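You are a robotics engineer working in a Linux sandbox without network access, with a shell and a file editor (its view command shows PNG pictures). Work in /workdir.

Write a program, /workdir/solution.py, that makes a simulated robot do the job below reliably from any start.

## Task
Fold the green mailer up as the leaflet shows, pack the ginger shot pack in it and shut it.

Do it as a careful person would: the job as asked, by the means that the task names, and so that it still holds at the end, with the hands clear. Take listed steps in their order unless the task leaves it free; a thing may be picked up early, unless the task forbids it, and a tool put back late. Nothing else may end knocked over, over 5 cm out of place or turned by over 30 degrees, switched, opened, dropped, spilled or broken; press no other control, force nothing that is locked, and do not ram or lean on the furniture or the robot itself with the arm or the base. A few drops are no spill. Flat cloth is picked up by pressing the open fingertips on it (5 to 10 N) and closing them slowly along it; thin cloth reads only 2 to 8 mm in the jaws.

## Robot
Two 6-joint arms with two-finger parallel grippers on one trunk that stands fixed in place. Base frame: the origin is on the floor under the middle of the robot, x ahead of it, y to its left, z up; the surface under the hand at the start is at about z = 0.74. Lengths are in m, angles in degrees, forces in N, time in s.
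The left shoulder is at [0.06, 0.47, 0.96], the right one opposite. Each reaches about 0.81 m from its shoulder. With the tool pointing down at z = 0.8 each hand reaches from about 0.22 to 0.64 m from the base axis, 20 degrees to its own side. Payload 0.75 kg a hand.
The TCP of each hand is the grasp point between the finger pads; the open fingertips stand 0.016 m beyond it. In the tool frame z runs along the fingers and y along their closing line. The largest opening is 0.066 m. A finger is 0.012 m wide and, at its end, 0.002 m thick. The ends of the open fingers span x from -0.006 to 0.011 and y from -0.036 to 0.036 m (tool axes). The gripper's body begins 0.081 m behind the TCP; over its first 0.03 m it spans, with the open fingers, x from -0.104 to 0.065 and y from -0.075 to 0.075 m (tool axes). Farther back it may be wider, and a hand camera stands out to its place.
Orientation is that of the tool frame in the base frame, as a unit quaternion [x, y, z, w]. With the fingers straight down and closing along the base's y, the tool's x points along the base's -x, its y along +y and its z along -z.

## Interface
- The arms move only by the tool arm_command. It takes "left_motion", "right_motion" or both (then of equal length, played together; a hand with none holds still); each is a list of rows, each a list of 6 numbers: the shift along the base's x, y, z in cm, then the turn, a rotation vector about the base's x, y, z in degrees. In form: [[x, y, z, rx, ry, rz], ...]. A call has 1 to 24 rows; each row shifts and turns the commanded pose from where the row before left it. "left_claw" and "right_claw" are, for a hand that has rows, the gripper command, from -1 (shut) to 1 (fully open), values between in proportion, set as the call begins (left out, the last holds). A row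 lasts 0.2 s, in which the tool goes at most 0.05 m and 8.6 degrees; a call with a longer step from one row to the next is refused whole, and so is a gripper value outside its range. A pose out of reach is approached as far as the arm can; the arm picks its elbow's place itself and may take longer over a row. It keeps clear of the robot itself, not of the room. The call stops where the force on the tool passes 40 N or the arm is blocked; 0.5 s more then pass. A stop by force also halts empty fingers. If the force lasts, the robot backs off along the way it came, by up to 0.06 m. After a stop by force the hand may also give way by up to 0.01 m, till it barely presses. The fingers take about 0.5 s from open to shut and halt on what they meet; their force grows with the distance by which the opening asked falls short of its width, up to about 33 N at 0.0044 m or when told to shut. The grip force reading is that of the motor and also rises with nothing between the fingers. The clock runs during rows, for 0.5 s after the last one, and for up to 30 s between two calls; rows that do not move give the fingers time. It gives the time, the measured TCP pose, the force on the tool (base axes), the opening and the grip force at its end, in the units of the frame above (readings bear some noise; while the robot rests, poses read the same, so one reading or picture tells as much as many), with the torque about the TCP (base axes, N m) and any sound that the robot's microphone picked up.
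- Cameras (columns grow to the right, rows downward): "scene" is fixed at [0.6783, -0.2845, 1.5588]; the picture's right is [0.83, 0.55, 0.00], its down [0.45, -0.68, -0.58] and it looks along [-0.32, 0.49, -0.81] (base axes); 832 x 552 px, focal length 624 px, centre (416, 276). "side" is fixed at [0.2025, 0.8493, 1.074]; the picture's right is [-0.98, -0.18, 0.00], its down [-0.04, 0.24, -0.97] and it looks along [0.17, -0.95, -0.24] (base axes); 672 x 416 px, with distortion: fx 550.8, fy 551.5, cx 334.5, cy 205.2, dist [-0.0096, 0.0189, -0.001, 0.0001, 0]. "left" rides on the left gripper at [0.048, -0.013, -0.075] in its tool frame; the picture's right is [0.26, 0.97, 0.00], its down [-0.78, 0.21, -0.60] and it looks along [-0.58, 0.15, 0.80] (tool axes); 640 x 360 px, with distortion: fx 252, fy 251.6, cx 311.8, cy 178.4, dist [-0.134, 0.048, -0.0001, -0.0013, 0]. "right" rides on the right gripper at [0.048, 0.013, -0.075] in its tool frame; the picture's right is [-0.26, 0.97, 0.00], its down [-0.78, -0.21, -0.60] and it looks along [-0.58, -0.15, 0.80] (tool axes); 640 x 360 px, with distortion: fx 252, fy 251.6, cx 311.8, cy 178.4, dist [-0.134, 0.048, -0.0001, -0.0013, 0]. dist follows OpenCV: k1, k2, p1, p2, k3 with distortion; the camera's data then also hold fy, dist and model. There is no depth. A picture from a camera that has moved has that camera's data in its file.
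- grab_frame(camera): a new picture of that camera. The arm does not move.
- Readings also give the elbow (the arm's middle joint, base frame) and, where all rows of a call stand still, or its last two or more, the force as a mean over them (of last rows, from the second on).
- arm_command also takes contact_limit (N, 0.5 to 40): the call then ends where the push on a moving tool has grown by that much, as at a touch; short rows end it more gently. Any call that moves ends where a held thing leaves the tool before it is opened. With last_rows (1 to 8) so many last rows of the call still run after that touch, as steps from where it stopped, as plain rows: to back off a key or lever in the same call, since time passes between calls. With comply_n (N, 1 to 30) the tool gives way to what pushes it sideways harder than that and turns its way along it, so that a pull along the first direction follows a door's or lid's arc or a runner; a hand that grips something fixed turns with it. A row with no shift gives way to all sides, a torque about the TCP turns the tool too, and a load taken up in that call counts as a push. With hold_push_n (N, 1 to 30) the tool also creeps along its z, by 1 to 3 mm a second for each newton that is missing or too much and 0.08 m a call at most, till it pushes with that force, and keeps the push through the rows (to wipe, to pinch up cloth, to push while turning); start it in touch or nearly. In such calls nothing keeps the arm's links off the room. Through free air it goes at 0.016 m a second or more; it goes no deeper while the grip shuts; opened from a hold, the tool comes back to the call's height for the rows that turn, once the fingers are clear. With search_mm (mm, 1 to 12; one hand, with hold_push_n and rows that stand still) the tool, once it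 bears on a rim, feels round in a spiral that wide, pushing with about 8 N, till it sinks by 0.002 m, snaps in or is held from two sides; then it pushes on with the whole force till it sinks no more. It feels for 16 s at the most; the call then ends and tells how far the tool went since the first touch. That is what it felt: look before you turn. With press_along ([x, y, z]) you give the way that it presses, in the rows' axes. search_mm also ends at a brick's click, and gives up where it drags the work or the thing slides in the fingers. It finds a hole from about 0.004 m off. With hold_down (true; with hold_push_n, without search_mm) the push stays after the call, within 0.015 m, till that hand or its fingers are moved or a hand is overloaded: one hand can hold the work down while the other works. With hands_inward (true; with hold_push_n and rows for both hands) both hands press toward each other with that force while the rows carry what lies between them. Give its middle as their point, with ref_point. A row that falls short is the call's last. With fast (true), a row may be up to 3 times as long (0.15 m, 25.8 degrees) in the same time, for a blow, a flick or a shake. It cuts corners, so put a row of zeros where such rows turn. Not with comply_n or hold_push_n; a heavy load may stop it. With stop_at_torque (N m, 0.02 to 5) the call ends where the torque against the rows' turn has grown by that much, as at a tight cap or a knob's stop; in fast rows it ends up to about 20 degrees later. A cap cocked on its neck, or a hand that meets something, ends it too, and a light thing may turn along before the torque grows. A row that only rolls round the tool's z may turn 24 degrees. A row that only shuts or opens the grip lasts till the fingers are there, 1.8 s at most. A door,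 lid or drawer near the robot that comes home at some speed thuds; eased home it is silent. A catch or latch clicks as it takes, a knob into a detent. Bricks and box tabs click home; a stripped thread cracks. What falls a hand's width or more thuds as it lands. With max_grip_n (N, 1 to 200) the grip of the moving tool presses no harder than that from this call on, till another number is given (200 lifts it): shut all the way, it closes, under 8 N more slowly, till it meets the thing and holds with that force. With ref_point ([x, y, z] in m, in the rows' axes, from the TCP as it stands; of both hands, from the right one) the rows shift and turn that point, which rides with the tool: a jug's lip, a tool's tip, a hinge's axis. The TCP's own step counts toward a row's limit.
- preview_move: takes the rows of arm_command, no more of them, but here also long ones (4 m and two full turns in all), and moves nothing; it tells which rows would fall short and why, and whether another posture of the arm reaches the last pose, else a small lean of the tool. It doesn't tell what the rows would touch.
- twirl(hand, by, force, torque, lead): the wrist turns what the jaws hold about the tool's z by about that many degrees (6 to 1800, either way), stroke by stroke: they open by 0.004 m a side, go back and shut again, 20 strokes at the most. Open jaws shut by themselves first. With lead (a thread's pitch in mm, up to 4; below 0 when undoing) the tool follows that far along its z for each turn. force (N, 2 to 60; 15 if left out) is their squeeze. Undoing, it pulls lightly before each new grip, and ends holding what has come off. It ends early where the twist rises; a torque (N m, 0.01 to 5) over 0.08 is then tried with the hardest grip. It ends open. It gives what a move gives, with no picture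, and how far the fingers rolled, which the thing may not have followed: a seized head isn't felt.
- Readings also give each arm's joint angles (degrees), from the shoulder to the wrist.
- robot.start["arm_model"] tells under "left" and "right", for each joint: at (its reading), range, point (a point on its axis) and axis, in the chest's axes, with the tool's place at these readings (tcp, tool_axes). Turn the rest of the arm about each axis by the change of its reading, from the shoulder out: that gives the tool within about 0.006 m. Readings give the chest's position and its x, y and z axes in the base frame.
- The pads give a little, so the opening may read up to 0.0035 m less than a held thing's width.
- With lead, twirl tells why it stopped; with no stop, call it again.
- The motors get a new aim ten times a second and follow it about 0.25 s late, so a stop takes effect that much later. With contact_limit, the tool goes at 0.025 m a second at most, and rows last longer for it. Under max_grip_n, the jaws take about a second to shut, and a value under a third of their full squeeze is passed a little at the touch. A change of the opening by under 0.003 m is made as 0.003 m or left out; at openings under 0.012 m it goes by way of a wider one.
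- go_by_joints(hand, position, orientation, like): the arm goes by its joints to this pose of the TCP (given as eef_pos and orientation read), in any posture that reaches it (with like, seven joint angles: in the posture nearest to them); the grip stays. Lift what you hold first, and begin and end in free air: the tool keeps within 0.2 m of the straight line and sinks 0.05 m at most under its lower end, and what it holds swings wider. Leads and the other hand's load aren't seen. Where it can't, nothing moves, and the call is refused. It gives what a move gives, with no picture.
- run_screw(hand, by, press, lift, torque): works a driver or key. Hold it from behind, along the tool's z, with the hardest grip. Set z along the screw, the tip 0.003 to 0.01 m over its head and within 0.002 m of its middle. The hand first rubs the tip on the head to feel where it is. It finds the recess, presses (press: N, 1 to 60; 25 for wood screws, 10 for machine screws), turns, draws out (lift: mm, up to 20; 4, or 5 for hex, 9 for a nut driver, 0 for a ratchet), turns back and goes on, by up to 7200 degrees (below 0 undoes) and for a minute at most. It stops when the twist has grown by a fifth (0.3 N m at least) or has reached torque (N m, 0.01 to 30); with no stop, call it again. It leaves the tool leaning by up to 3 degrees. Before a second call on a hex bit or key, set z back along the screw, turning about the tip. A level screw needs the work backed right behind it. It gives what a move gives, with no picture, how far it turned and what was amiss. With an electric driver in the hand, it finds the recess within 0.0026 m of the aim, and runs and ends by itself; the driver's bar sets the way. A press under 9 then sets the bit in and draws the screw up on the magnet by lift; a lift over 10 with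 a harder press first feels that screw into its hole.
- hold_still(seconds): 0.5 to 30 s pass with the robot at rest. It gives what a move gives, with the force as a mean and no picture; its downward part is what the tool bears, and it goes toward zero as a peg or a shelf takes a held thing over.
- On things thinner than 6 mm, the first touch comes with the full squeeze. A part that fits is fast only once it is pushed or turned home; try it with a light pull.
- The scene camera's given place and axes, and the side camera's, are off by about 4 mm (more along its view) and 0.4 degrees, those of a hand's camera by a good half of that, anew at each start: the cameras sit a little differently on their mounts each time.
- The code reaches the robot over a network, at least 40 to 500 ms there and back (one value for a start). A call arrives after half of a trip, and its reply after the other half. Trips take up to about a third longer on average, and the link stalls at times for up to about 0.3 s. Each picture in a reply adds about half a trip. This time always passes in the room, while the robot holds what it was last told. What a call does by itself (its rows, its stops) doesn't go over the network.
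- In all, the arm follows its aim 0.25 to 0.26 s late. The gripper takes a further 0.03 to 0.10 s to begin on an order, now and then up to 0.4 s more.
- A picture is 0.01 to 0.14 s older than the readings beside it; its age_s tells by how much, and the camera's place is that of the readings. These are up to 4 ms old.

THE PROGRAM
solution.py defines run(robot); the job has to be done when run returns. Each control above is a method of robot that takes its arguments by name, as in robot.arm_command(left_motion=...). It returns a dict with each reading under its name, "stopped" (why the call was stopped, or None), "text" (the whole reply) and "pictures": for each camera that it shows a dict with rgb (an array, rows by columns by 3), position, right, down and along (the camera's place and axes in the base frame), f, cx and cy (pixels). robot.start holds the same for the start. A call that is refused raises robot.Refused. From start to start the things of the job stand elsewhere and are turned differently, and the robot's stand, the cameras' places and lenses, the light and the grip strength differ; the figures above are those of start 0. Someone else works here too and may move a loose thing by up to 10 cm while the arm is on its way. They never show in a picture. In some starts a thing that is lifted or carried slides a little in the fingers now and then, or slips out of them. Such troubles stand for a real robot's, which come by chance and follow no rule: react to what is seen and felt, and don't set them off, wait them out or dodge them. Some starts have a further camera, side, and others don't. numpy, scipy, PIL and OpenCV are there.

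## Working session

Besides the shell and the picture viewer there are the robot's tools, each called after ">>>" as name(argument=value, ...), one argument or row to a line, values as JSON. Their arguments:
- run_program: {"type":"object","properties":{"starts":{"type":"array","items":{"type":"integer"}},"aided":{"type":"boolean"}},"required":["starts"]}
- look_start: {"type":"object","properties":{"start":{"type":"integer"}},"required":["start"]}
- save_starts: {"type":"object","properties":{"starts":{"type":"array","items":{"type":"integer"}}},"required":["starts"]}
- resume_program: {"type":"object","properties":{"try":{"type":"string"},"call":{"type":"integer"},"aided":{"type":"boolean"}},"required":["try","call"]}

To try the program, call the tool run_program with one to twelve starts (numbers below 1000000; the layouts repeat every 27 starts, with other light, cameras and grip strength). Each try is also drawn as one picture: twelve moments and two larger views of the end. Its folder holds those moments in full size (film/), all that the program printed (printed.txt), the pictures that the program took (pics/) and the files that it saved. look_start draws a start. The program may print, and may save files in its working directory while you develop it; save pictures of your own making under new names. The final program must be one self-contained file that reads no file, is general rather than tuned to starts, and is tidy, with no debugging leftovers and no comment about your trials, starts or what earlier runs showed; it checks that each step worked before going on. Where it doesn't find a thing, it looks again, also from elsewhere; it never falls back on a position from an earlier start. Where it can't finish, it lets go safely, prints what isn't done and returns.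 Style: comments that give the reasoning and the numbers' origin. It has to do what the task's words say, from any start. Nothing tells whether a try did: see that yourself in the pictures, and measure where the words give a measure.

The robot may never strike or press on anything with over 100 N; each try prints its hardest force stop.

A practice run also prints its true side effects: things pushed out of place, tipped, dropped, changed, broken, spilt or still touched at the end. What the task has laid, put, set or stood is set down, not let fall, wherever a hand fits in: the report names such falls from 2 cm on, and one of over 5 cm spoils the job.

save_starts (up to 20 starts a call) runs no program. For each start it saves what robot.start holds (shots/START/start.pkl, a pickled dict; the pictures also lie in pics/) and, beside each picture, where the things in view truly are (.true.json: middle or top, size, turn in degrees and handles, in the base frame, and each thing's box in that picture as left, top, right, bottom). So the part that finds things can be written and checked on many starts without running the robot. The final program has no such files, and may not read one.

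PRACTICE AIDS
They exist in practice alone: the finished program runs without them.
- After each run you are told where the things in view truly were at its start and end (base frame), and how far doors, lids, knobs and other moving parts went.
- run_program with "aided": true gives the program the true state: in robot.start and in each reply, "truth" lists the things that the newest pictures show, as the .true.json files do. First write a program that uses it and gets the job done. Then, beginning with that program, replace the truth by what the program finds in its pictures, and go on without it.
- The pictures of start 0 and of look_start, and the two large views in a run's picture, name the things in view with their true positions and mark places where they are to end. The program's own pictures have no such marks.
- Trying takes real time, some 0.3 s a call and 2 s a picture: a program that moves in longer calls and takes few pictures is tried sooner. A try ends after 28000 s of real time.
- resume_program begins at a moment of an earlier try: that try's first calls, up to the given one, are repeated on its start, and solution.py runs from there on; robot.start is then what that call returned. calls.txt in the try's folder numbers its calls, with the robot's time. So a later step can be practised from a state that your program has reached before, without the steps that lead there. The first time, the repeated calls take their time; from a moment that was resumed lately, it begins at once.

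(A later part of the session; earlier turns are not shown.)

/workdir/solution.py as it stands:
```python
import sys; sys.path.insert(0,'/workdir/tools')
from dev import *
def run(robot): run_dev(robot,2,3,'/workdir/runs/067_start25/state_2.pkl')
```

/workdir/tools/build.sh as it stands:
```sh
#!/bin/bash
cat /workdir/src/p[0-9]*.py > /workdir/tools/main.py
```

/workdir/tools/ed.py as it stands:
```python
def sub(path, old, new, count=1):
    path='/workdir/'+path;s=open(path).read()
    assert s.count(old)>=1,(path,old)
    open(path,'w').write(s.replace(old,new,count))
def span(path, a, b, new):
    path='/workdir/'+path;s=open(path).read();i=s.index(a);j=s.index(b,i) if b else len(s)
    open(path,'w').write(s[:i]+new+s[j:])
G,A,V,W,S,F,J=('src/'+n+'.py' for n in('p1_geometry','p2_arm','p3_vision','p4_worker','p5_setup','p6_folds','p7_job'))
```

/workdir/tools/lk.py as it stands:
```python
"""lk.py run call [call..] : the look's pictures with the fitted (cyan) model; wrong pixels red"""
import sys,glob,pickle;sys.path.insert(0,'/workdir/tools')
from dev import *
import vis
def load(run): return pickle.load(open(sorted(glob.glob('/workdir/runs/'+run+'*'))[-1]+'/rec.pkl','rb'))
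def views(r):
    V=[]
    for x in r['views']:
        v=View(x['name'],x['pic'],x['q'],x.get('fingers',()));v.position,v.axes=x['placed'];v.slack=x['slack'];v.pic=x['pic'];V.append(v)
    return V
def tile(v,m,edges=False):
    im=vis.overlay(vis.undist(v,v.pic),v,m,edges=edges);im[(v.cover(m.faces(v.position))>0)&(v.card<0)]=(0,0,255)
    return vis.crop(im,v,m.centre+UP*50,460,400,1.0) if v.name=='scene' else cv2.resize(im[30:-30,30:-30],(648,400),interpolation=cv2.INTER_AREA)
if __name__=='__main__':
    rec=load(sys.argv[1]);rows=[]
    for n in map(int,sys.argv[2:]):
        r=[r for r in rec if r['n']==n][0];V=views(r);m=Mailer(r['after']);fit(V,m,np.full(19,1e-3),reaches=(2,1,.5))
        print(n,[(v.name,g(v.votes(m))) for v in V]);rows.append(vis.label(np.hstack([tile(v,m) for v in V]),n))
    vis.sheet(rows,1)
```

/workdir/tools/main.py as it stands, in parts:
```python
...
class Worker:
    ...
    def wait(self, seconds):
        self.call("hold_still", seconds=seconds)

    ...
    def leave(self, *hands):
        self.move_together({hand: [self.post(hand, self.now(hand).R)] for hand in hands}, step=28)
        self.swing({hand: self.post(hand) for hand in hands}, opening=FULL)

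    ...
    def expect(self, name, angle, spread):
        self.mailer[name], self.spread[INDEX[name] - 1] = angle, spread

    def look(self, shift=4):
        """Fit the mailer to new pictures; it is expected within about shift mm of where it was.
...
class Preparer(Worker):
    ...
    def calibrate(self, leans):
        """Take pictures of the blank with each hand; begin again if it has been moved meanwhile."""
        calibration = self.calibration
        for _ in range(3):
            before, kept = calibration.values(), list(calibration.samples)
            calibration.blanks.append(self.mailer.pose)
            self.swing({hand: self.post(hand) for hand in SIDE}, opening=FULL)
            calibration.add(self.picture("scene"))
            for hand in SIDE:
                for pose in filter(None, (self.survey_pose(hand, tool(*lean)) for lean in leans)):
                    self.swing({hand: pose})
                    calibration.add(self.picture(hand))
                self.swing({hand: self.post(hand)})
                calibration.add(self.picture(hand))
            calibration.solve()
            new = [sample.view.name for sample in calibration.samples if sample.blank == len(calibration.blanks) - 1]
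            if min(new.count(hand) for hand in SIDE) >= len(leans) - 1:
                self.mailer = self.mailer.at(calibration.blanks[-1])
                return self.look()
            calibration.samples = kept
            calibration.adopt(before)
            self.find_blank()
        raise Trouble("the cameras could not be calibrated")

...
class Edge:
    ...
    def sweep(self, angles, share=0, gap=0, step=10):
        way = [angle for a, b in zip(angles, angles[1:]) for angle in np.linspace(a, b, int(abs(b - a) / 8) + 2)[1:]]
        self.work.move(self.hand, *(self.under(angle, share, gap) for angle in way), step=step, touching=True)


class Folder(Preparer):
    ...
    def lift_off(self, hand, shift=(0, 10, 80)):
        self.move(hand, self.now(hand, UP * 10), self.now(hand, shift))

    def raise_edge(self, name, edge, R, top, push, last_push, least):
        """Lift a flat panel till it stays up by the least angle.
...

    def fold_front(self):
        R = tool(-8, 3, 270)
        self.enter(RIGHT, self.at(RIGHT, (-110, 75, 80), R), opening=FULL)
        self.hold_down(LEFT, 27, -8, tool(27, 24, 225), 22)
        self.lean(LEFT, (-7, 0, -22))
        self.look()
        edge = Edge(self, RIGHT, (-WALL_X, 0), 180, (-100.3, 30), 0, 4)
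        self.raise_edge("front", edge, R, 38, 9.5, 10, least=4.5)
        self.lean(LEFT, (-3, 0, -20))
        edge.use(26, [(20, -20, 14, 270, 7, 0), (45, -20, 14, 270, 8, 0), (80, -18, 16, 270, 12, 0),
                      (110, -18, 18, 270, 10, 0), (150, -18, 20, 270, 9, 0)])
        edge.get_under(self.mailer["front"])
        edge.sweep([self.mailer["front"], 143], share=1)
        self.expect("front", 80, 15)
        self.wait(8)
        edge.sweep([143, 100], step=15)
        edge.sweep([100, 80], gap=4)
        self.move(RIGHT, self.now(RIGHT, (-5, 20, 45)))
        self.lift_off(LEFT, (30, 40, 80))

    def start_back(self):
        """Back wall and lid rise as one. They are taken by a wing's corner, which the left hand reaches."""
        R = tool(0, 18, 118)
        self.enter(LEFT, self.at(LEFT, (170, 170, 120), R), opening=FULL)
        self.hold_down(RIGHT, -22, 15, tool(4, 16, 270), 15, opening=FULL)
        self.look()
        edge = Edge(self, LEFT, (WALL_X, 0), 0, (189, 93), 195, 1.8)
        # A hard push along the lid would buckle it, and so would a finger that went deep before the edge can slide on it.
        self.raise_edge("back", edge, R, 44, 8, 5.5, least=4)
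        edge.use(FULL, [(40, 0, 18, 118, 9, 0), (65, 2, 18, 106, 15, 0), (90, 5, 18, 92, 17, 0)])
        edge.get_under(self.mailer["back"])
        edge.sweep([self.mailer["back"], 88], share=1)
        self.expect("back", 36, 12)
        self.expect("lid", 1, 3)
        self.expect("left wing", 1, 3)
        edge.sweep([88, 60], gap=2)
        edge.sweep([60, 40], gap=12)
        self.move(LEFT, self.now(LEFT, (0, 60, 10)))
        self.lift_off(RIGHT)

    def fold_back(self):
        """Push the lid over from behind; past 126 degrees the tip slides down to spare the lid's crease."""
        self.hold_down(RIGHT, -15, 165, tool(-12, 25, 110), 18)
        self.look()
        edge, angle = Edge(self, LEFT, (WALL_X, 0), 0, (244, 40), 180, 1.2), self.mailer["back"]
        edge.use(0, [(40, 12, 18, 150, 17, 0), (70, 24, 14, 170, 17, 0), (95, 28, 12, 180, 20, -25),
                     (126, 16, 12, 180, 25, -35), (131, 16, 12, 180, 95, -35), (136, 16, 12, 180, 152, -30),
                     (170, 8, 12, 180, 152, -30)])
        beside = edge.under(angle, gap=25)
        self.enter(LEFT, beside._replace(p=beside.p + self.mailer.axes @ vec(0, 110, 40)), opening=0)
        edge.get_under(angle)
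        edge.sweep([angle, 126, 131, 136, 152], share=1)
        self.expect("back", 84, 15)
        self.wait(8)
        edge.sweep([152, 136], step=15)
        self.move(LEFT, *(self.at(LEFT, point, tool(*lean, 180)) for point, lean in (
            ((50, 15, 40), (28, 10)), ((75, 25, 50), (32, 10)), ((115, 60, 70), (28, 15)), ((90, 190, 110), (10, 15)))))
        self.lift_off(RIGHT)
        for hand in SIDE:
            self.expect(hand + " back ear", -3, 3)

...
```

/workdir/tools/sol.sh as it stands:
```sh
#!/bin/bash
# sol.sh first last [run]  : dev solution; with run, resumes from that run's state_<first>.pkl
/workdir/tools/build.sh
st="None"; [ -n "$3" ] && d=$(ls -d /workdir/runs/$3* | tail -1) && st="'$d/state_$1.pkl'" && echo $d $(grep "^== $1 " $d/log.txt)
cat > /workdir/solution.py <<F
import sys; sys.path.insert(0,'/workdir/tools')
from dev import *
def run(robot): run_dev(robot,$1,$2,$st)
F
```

```bash
cd /workdir; d=$(ls -d runs/* | tail -1); grep -vE "enter|hold_down|leave" $d/log.txt | cut -c1-150 | head -50
```

```text
L 153  350,79,35 err -0.2,-0.1,-0.0 doubt 0.007 Lfe=0/-5 Rfe=-0/-5
== 2 call 153 clock 0 real 4
PACK 565,-193,-105 err 1.0,2.2,0.4
L 166 start_back:1344 350,79,35 err -0.3,-0.8,0.2 doubt 0.008 Lfe=0/-5 Rfe=-0/-5
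. 167 catch:1227 l(182,79,52) e(-1,-2,1) w66/0 | -0,-1,0
. 168 catch:1228 l(181,78,21) e(-1,-2,-0) w66/0 | -0,-1,0
. 169 catch:1229 l(176,78,12) e(1,-1,1) w66/0 | -0,-1,0
. 170 catch:1230 l(173,79,6) e(2,3,-0) w66/0 | -0,-1,0
. 171 catch:1231 l(161,76,6) e(-1,2,-0) w66/0 | -0,-1,0
  172 lift:1244 l(117,75,98) e(-7,0,-3) w66/0 | -2,-1,1 back=4
. 173 lift:1245 l(168,75,39) e(-0,1,-1) w66/0 | -2,-1,1
. 174 raise_edge:1314 l(182,79,86) e(-0,0,1) w66/0 | -2,-1,1
L 177 raise_edge:1315 349,78,35 err -0.8,-0.5,0.4 doubt 0.006 back=3/4 Lfe=0/-5 Rfe=-0/-5
. 178 catch:1227 l(185,80,52) e(2,-1,0) w66/0 | -1,-1,0
. 179 catch:1228 l(181,80,20) e(0,1,-1) w66/0 | -1,-1,0
. 180 catch:1229 l(175,78,11) e(-0,0,-0) w66/0 | -1,-1,0
. 181 catch:1230 l(172,80,6) e(1,3,-0) w66/0 | -1,-1,0
. 182 catch:1231 l(160,76,6) e(-2,1,-0) w66/0 | -1,-1,0
  183 lift:1244 l(118,76,96) e(-6,2,-5) w66/0 | -2,-1,0 back=37 lid=12 Lwing=8
  184 lift:1245 l(166,74,39) e(-1,-1,-0) w66/0 | -2,-1,1 back=9 lid=-1 Lwing=1
. 185 raise_edge:1314 l(182,78,85) e(-0,-0,1) w66/0 | -2,-1,1
L 188 raise_edge:1315 349,77,35 err -0.7,-0.3,0.2 doubt 0.005 back=8/9 Lfe=-0/-5 Rfe=-0/-5
. 189 get_under:1269 l(172,75,47) e(-1,1,-1) w66/0 | -1,-0,0
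. 190 get_under:1270 l(173,74,18) e(0,-1,-0) w66/0 | -1,-0,0
. 191 get_under:1271 l(160,74,18) e(-0,-0,1) w66/0 | -1,-0,0
  192 start_back:1350 l(25,88,127) e(-1,0,2) w66/0 | -0,-0,0 back=82 lid=10 Lwing=4
  193 start_back:1354 l(93,80,112) e(0,1,0) w66/0 | -1,-0,0 back=56 lid=4
  194 start_back:1355 l(140,75,94) e(-0,0,1) w66/0 | -0,-0,0 back=36 lid=1 Lwing=1
. 195 start_back:1356 l(139,135,103) e(-1,1,0) w66/0 | -0,-0,0
. 196 lift_off:1302 r(-55,19,88) e(0,-1,1) w66/0 | -1,-1,0
L 201 stand_by:1819 348,76,35 err -0.3,-0.1,-0.1 doubt 0.008 back=36/36 Lfe=-0/-5 Rfe=-0/-5
== 3 call 201 clock 387 real 114
PACK 564,-193,-104 err 0.7,1.5,1.2
L 212 fold_back:1362 348,76,36 err -0.0,-0.0,-0.2 doubt 0.008 Lfe=-0/-5 Rfe=-1/-5
. 215 get_under:1269 l(227,41,132) e(1,1,1) w0/26 | -0,-0,-0
. 216 get_under:1270 l(225,40,102) e(-1,-0,0) w0/26 | -0,-0,-0
. 217 get_under:1271 l(216,39,96) e(-1,-1,1) w0/26 | -0,-0,-0
  220 fold_back:1370 l(21,5,29) e(-2,-2,8) w0/26 | -0,0,-0 back=142 Lbe=-10 Rbe=-10
  222 fold_back:1373 l(31,3,35) e(1,-4,6) w0/25 | -0,0,-0 back=130 Lbe=-12 Rbe=-12
. 223 fold_back:1374 l(92,188,110) e(2,-2,-0) w0/26 | -0,0,-0
  224 lift_off:1302 r(-16,171,85) e(-2,-1,-0) w0/26 | -2,-1,-1
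L 229 stand_by:1819 347,74,35 err 17.2,-0.2,1.1 doubt 0.012 back=87/130 Lbe=-2/-12 Lfe=-0/-5 Rbe=-8/-12 Rfe=-1/-5
== end call 229 clock 449 real 191
== end call 229 clock 449 real 191
```

```bash
cd /workdir; python3 tools/lk.py 070_start25 229
```

```text
229 [('left', '23453,202'), ('right', '30552,326'), ('scene', '12427,374')]
```

View /workdir/view/a.png

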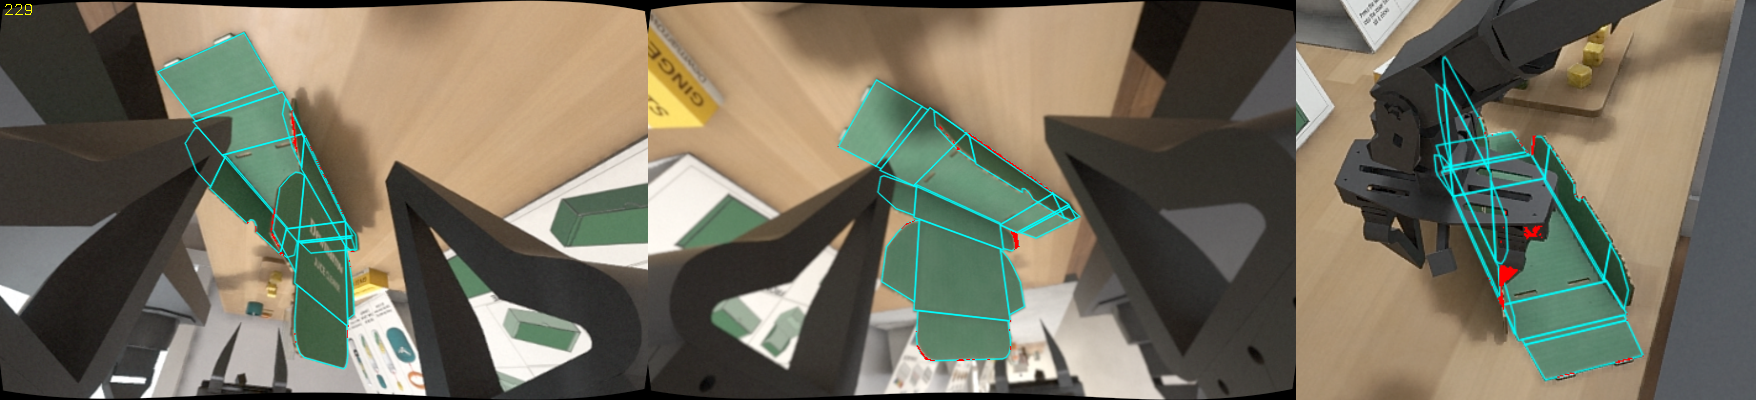

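```bash
cd /workdir; tail -12 runs/070_start25/log.txt | cut -c1-150; sed -n 220,232p runs/070_start25/calls.txt | cut -c1-100;  ls runs/070_start25/film; grep -h -A3 -E "fold_back:[0-9]+ l\(2" runs/06[047]_start*/log.txt | grep -oE "(back|Lbe|Rbe)=-?[0-9]+|^--" | tr '\n' ' '; grep -h "^L.*stand_by.*Lbe" runs/06[47]_start*/log.txt | head -20 | cut -c1-140
```

```text
. 215 get_under:1269 l(227,41,132) e(1,1,1) w0/26 | -0,-0,-0
. 216 get_under:1270 l(225,40,102) e(-1,-0,0) w0/26 | -0,-0,-0
. 217 get_under:1271 l(216,39,96) e(-1,-1,1) w0/26 | -0,-0,-0
  220 fold_back:1370 l(21,5,29) e(-2,-2,8) w0/26 | -0,0,-0 back=142 Lbe=-10 Rbe=-10
  222 fold_back:1373 l(31,3,35) e(1,-4,6) w0/25 | -0,0,-0 back=130 Lbe=-12 Rbe=-12
. 223 fold_back:1374 l(92,188,110) e(2,-2,-0) w0/26 | -0,0,-0
  224 lift_off:1302 r(-16,171,85) e(-2,-1,-0) w0/26 | -2,-1,-1
  225 leave:867 l(110,172,136) e(-1,-1,1) w0/26 r(-127,159,135) e(-0,-2,0) w0/26 | 18,-1,-1
  226 leave:868 l(112,174,134) e(1,1,-1) w66/0 r(-127,164,138) e(0,3,3) w66/0 | 15,-1,0
L 229 stand_by:1819 347,74,35 err 17.2,-0.2,1.1 doubt 0.012 back=87/130 Lbe=-2/-12 Lfe=-0/-5 Rbe=-8/-12 Rfe=-1/-5
== end call 229 clock 449 real 191
== end call 229 clock 449 real 191
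220 424.5 s arm_command
221 433.3 s hold_still
222 435.1 s arm_command
223 439.9 s arm_command
224 442.8 s arm_command
225 444.8 s arm_command
226 449.0 s arm_command
227 449.3 s grab_frame
228 449.7 s grab_frame
229 450.1 s grab_frame
00_0s.png
01_29s.png
02_69s.png
03_96s.png
04_127s.png
05_160s.png
06_219s.png
07_277s.png
08_314s.png
09_359s.png
10_400s.png
11_450s.png
back=142 Lbe=-9 Rbe=-9 back=130 Lbe=-11 Rbe=-11 -- back=141 Lbe=-8 Rbe=-8 back=134 Lbe=-1 Rbe=-1 back=84 -- back=141 Lbe=-8 Rbe=-8 back=133 Lbe=-5 Rbe=-5 back=85 -- back=141 Lbe=-8 Rbe=-8 back=133 Lbe=-4 Rbe=-4 back=84 -- back=142 Lbe=-9 Rbe=-9 back=129 Lbe=-12 Rbe=-12 back=87 -- back=140 Lbe=-6 Rbe=-6 back=129 Lbe=-1 Rbe=-1 back=82 -- back=142 Lbe=-8 Rbe=-8 back=134 Lbe=-5 Rbe=-5 back=84 -- back=140 Lbe=-8 Rbe=-8 back=132 Lbe=-1 Rbe=-1 back=84 -- back=141 Lbe=-8 Rbe=-8 back=128 Lbe=-4 Rbe=-4 -- back=44 -- back=-0 -- back=-0 -- back=141 Lbe=-8 Rbe=-8 back=133 Lbe=-2 Rbe=-2 back=84 -- back=142 Lbe=-8 Rbe=-8 back=134 Lbe=-6 Rbe=-6 back=85 L 280 stand_by:1753 415,45,-0 err 0.1,0.5,-0.1 doubt 0.002 Lbe=82/85 Lfe=84/86
L 320 stand_by:1753 413,46,-0 err 0.2,0.3,0.0 doubt 0.002 Lbe=81/85 Rbe=86/87 Rfe=84/86
L 402 stand_by:1753 413,47,-0 err 0.3,-0.9,0.1 doubt 0.003 Lbe=88/85 Rtop=88/94 Rinner=91/85
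L 418 stand_by:1753 354,6,0 err 0.2,-1.2,-0.0 doubt 0.004 Lbe=88/85 Lfe=88/86 Rtop=88/94 Rinner=91/85
L 256 stand_by:1753 416,51,-0 err 0.1,-0.1,0.2 doubt 0.001 Lbe=80/86 Lfe=77/84
L 296 stand_by:1753 415,52,0 err 0.1,-0.1,-0.1 doubt 0.002 Lbe=80/86 Lfe=79/84 Rbe=88/89 Rfe=87/86
L 378 stand_by:1753 413,55,-0 err 0.2,-1.0,0.0 doubt 0.003 Lbe=89/86 Lfe=85/84 Rtop=88/94 Rinner=91/85
L 394 stand_by:1753 355,4,0 err 0.2,-1.0,0.3 doubt 0.004 Lbe=89/86 Lfe=87/84 Rtop=88/94 Rinner=91/85
L 223 stand_by:1753 351,69,35 err 0.2,-0.1,0.0 doubt 0.007 back=87/87 Lbe=-7/-12 Rbe=-9/-12
L 280 stand_by:1753 417,50,-0 err 0.3,0.7,0.1 doubt 0.002 Lbe=85/86 Lfe=84/85
L 320 stand_by:1753 416,53,0 err 0.6,0.5,0.0 doubt 0.002 Lbe=85/86 Lfe=82/85 Rbe=86/87 Rfe=86/87
L 402 stand_by:1753 414,53,-0 err 0.7,-1.2,0.3 doubt 0.003 Lbe=89/86 Lfe=86/85 Rtop=88/94 Rinner=91/85
L 418 stand_by:1753 358,6,0 err 0.9,-1.5,0.1 doubt 0.004 Lbe=90/86 Lfe=87/85 Rtop=88/94 Rinner=91/85
L 282 stand_by:1753 418,52,-0 err 0.1,0.0,0.1 doubt 0.001 Lbe=84/86 Lfe=81/85
L 322 stand_by:1753 417,53,-0 err -0.1,-0.3,-0.1 doubt 0.002 Lbe=82/86 Lfe=81/85 Rbe=87/87 Rfe=88/89
L 404 stand_by:1753 417,54,-1 err 0.2,-1.4,0.2 doubt 0.003 Lbe=89/86 Lfe=85/85 Rtop=88/95 Rinner=91/84
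L 420 stand_by:1753 354,7,-0 err -0.1,-1.2,0.2 doubt 0.004 Lbe=90/86 Lfe=86/85 Rtop=88/95 Rinner=91/84
L 502 stand_by:1753 353,5,-1 err -1.0,-0.7,0.2 doubt 0.006 Lbe=90/86 Lfe=89/87 Louter=89/52 Ltop=88/55 Linner=91/63 Rtop=88/95 Rinner=91/84
L 523 stand_by:1753 350,7,0 err -0.5,-0.9,0.4 doubt 0.011 Lbe=90/86 Lfe=89/86 Louter=88/51 Ltop=88/55 Linner=91/63 Rtop=88/95 Rinner=91/84
L 552 stand_by:1753 352,7,1 err -0.6,-0.3,0.4 doubt 0.008 Lbe=90/86 Lfe=89/86 Louter=87/51 Ltop=88/56 Linner=91/63 Rtop=88/94 Rinner=91/85
```

```bash
cd /workdir; grep -c square_back runs/06[0-7]*/log.txt | grep -v ':0'; for r in 064_start22 067_start13 067_start3; do echo $r; grep -E "^==|square_back|HEARD|TROUBLE| back=" runs/$r/log.txt | sed -n '/^== 3/,/^== 8/p' | sed -E 's/l\(.*\|//; s/r\(.*\|//' | cut -c1-110 | head -40; done
```

```text
runs/060_start2/log.txt:2
runs/060_start7/log.txt:2
runs/064_start0/log.txt:2
runs/064_start11/log.txt:2
runs/064_start2/log.txt:2
runs/064_start22/log.txt:2
runs/064_start7/log.txt:2
runs/067_start13/log.txt:2
runs/067_start19/log.txt:2
runs/067_start3/log.txt:2
runs/067_start5/log.txt:2
064_start22
== 3 call 197 clock 337 real 333
  216 fold_back:1338  -1,0,-0 back=140 Lbe=-6 Rbe=-6
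  218 fold_back:1341  -1,-0,-0 back=129 Lbe=-1 Rbe=-1
  219 fold_back:1342  -1,-0,0 back=82
L 225 stand_by:1753 374,74,35 err 0.6,-0.0,-0.1 doubt 0.006 back=82/82
== 4 call 225 clock 394 real 399
  235 release_front:1363  3,2,-0 front=84 back=80
  258 push_ear:1399  -1,-0,-0 back=87 Lbe=45
  262 push_ear:1397  -1,-0,-0 back=82
  265 push_ear:1399  -1,-0,-0 back=74 Lbe=147
== 5 call 282 clock 502 real 496
  298 push_ear:1399  -0,-0,-0 back=87 Rbe=47
  299 push_ear:1403  -0,-0,-0 back=84 Rbe=21
  305 push_ear:1399  -0,-0,-0 back=75 Rbe=149
== 6 call 322 clock 584 real 583
  336 square_back:1426  -0,1,0 back=93 Rwing=3
  337 square_back:1427  -0,1,0 back=82
  376 roll_side:1507  -0,-1,0 back=85 Rtop=96 Rinner=54
  377 roll_side:1507  0,-1,0 back=83 Router=88 Rtop=87 Rinner=71
  HEARD 382 click, click
  382 latch_side:1518  0,-2,-0 back=88 Rtop=81 Rinner=98
== 7 call 404 clock 740 real 805
== 8 call 502 clock 917 real 1057
067_start13
== 3 call 302 clock 510 real 549
  321 fold_back:1365  -0,-0,0 back=140 Lbe=-8 Rbe=-8
  323 fold_back:1368  -0,-0,0 back=132 Lbe=-1 Rbe=-1
  324 fold_back:1369  -0,-0,0 back=84
L 330 stand_by:1814 340,71,33 err 0.1,0.1,0.0 doubt 0.006 back=84/84
== 4 call 330 clock 569 real 622
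  338 carry:1403  2,2,-0 back=81
  362 push_ear:1427  -0,-0,0 back=89 Lbe=47
  366 push_ear:1425  -0,-0,0 back=84
  369 push_ear:1427  -0,0,0 back=78 Lbe=144
== 5 call 386 clock 678 real 741
  402 push_ear:1427  -0,0,-0 back=88 Rbe=47
  403 push_ear:1431  -0,0,-0 back=84 Rbe=22
  409 push_ear:1427  -0,0,-0 back=77 Rbe=147
== 6 call 426 clock 759 real 832
  440 square_back:1454  -1,1,0 back=93
  441 square_back:1455  -0,1,0 back=84
  HEARD 495 click, click
  495 latch_side:1548  -3,-1,-0 back=87
== 7 call 517 clock 930 real 1066
  HEARD 608 click, click
  608 latch_side:1548  -0,1,-0 back=89 Ltop=81
== 8 call 630 clock 1136 real 1373
067_start3
== 3 call 189 clock 396 real 396
  208 fold_back:1365  -1,1,0 back=141 Lbe=-8 Rbe=-8
  210 fold_back:1368  -1,1,0 back=133 Lbe=-2 Rbe=-2
  211 fold_back:1369  -1,1,0 back=84
L 217 stand_by:1814 347,77,33 err 0.3,0.0,-0.1 doubt 0.007 back=84/84
== 4 call 217 clock 463 real 479
  225 carry:1403  3,2,1 back=81
  249 push_ear:1427  -1,-0,-0 back=90 Lbe=46
  253 push_ear:1425  -0,-0,-0 back=84
  256 push_ear:1427  -0,0,0 back=78 Lbe=146
== 5 call 273 clock 588 real 619
  289 push_ear:1427  -1,0,-0 back=88 Rbe=45
  293 push_ear:1425  -1,0,-0 back=84
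  296 push_ear:1427  -1,0,0 back=76 Rbe=150
== 6 call 313 clock 681 real 724
  327 square_back:1454  -0,0,-0 back=93
  328 square_back:1455  -0,0,-0 back=84
  HEARD 396 click, click
  396 latch_side:1548  0,-1,1 back=88
== 7 call 418 clock 910 real 1053
  HEARD 495 click, click
== 8 call 517 clock 1118 real 1341
```

```bash
cd /workdir; grep -B4 -A2 "slipped" runs/06*/log.txt | cut -c6-190 | head -50; grep -c "TOOK" runs/06*/log.txt | grep -v ":0" | tr '\n' ' '
```

```text
064_start19/log.txt-TOOK 512,-60,-58 err 1.5,2.6,0.2 w 55.1 lean 18
064_start19/log.txt-  41 park_pack:1099 r(37,284,37) e(-1,-1,-1) w56/0 | 1,0,0 pack(36,-290,18,17,t0) inhand(10,6,16)
064_start19/log.txt-  STOP 42 park_pack:1100 stopped in row 1 (right hand): the held thing left the tool; the commanded pose is now the measured one
064_start19/log.txt-  42 park_pack:1100 r(39,287,40) e(0,-0,0) w19/0 | 1,0,0 pack(55,-284,18,18,t0) inhand(8,-12,22)
064_start19/log.txt:TROUBLE 42 Trouble('the pack has slipped out of the fingers')
064_start19/log.txt-. 43 back_off:1746 r(39,287,40) e(0,0,-0) w29/0 | 1,0,0
064_start19/log.txt-  44 back_off:1747 r(36,288,84) e(-2,1,-6) w29/0 | 1,0,0

064_start2/log.txt-TOOK 506,-215,-89 err -2.6,-0.4,-0.3 w 53.4 lean 0
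064_start2/log.txt-  501 put_pack_in:1609 r(145,218,42) e(-2,0,-3) w53/9 | 1,0,1 pack(144,-222,39,0,t0) inhand(1,-4,3)
064_start2/log.txt-  STOP 502 put_pack_in:1610 stopped in row 9 (right hand): the held thing left the tool; the commanded pose is now the measured one
064_start2/log.txt-  502 put_pack_in:1610 r(67,218,71) e(0,-0,0) w26/0 | 0,0,0 pack(102,-220,18,1,t0)
064_start2/log.txt:TROUBLE 502 Trouble('the pack has slipped out of the fingers')
064_start2/log.txt-. 503 back_off:1746 r(67,218,71) e(0,-0,0) w37/0 | 0,0,0
064_start2/log.txt-. 504 back_off:1747 r(66,219,87) e(-1,1,-2) w37/0 | 0,0,0
runs/060_start0/log.txt:1 runs/060_start2/log.txt:3 runs/060_start7/log.txt:1 runs/064_start0/log.txt:2 runs/064_start11/log.txt:1 runs/064_start19/log.txt:1 runs/064_start2/log.txt:3 runs/064_start22/log.txt:2 runs/064_start7/log.txt:1 runs/066_start11/log.txt:1 runs/067_start13/log.txt:2 runs/067_start19/log.txt:2 runs/067_start22/log.txt:1 runs/067_start25/log.txt:1 runs/067_start3/log.txt:2 runs/067_start5/log.txt:1 
```

```bash
cd /workdir; cat > /tmp/e.py <<'EOF'
import sys;sys.path.insert(0,'/workdir/tools')
from ed import *
sub(F,'self.raise_edge("back", edge, R, 44, 8, 5.5, least=4)','self.raise_edge("back", edge, R, 44, 8, 7, least=3)')
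sub(F,'''        edge.sweep([self.mailer["front"], 143], share=1)
        self.expect("front", 80, 15)
        self.wait(8)
        edge.sweep([143, 100], step=15)''','''        edge.sweep([self.mailer["front"], 142], share=1)
        self.expect("front", 80, 15)
        self.wait(8)
        edge.sweep([142, 100], step=15)''')
sub(F,'''        self.lift_off(LEFT, (30, 40, 80))
''','''        self.lift_off(LEFT, (30, 40, 80))
        self.let_spring_back("front")
''')
sub(F,'''        edge.sweep([angle, 126, 131, 136, 152], share=1)
        self.expect("back", 84, 15)
        self.wait(8)
        edge.sweep([152, 136], step=15)''','''        edge.sweep([angle, 126, 131, 136, 151], share=1)
        self.expect("back", 84, 15)
        self.wait(8)
        edge.sweep([151, 136], step=15)''')
sub(F,'''        for hand in SIDE:
            self.expect(hand + " back ear", -3, 3)
''','''        self.let_spring_back("back")
''')
sub(F,'''    def fold_front(self):''','''    def let_spring_back(self, wall):
        """Beyond 135 degrees the ears' edges meet the side flaps. They may hook there, and take a while to creep free."""
        self.leave(LEFT, RIGHT)
        for _ in range(4):
            self.expect(wall, 98, 16)
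            for hand in SIDE:
                self.expect(f"{hand} {wall} ear", -4, 5)
            self.look(shift=8)
            if self.mailer[wall] < 100:
                return
            self.wait(20)

    def fold_front(self):''')
EOF
python3 /tmp/e.py; tools/sol.sh -1 99; cat tools/chk.sh
```

```text
#!/bin/bash
python3 /workdir/tools/dry.py "$@" 2>&1 | cut -c1-130 | awk '/^==|Error|Far|File/{print;next}{for(i=1;i<NF;i++){if(($i=="hands"&&$(i+1)<22)||($i=="minx"&&$(i+1)<190)||($i=="reach"&&$(i+1)>565)||($i=="wrist"&&$(i+1)<15)||($i=="table"&&$(i+1)<15)||($i~/^[lr]:[a-zA-Z]*$/&&$(i+1)<8)){print;break}}}'
```

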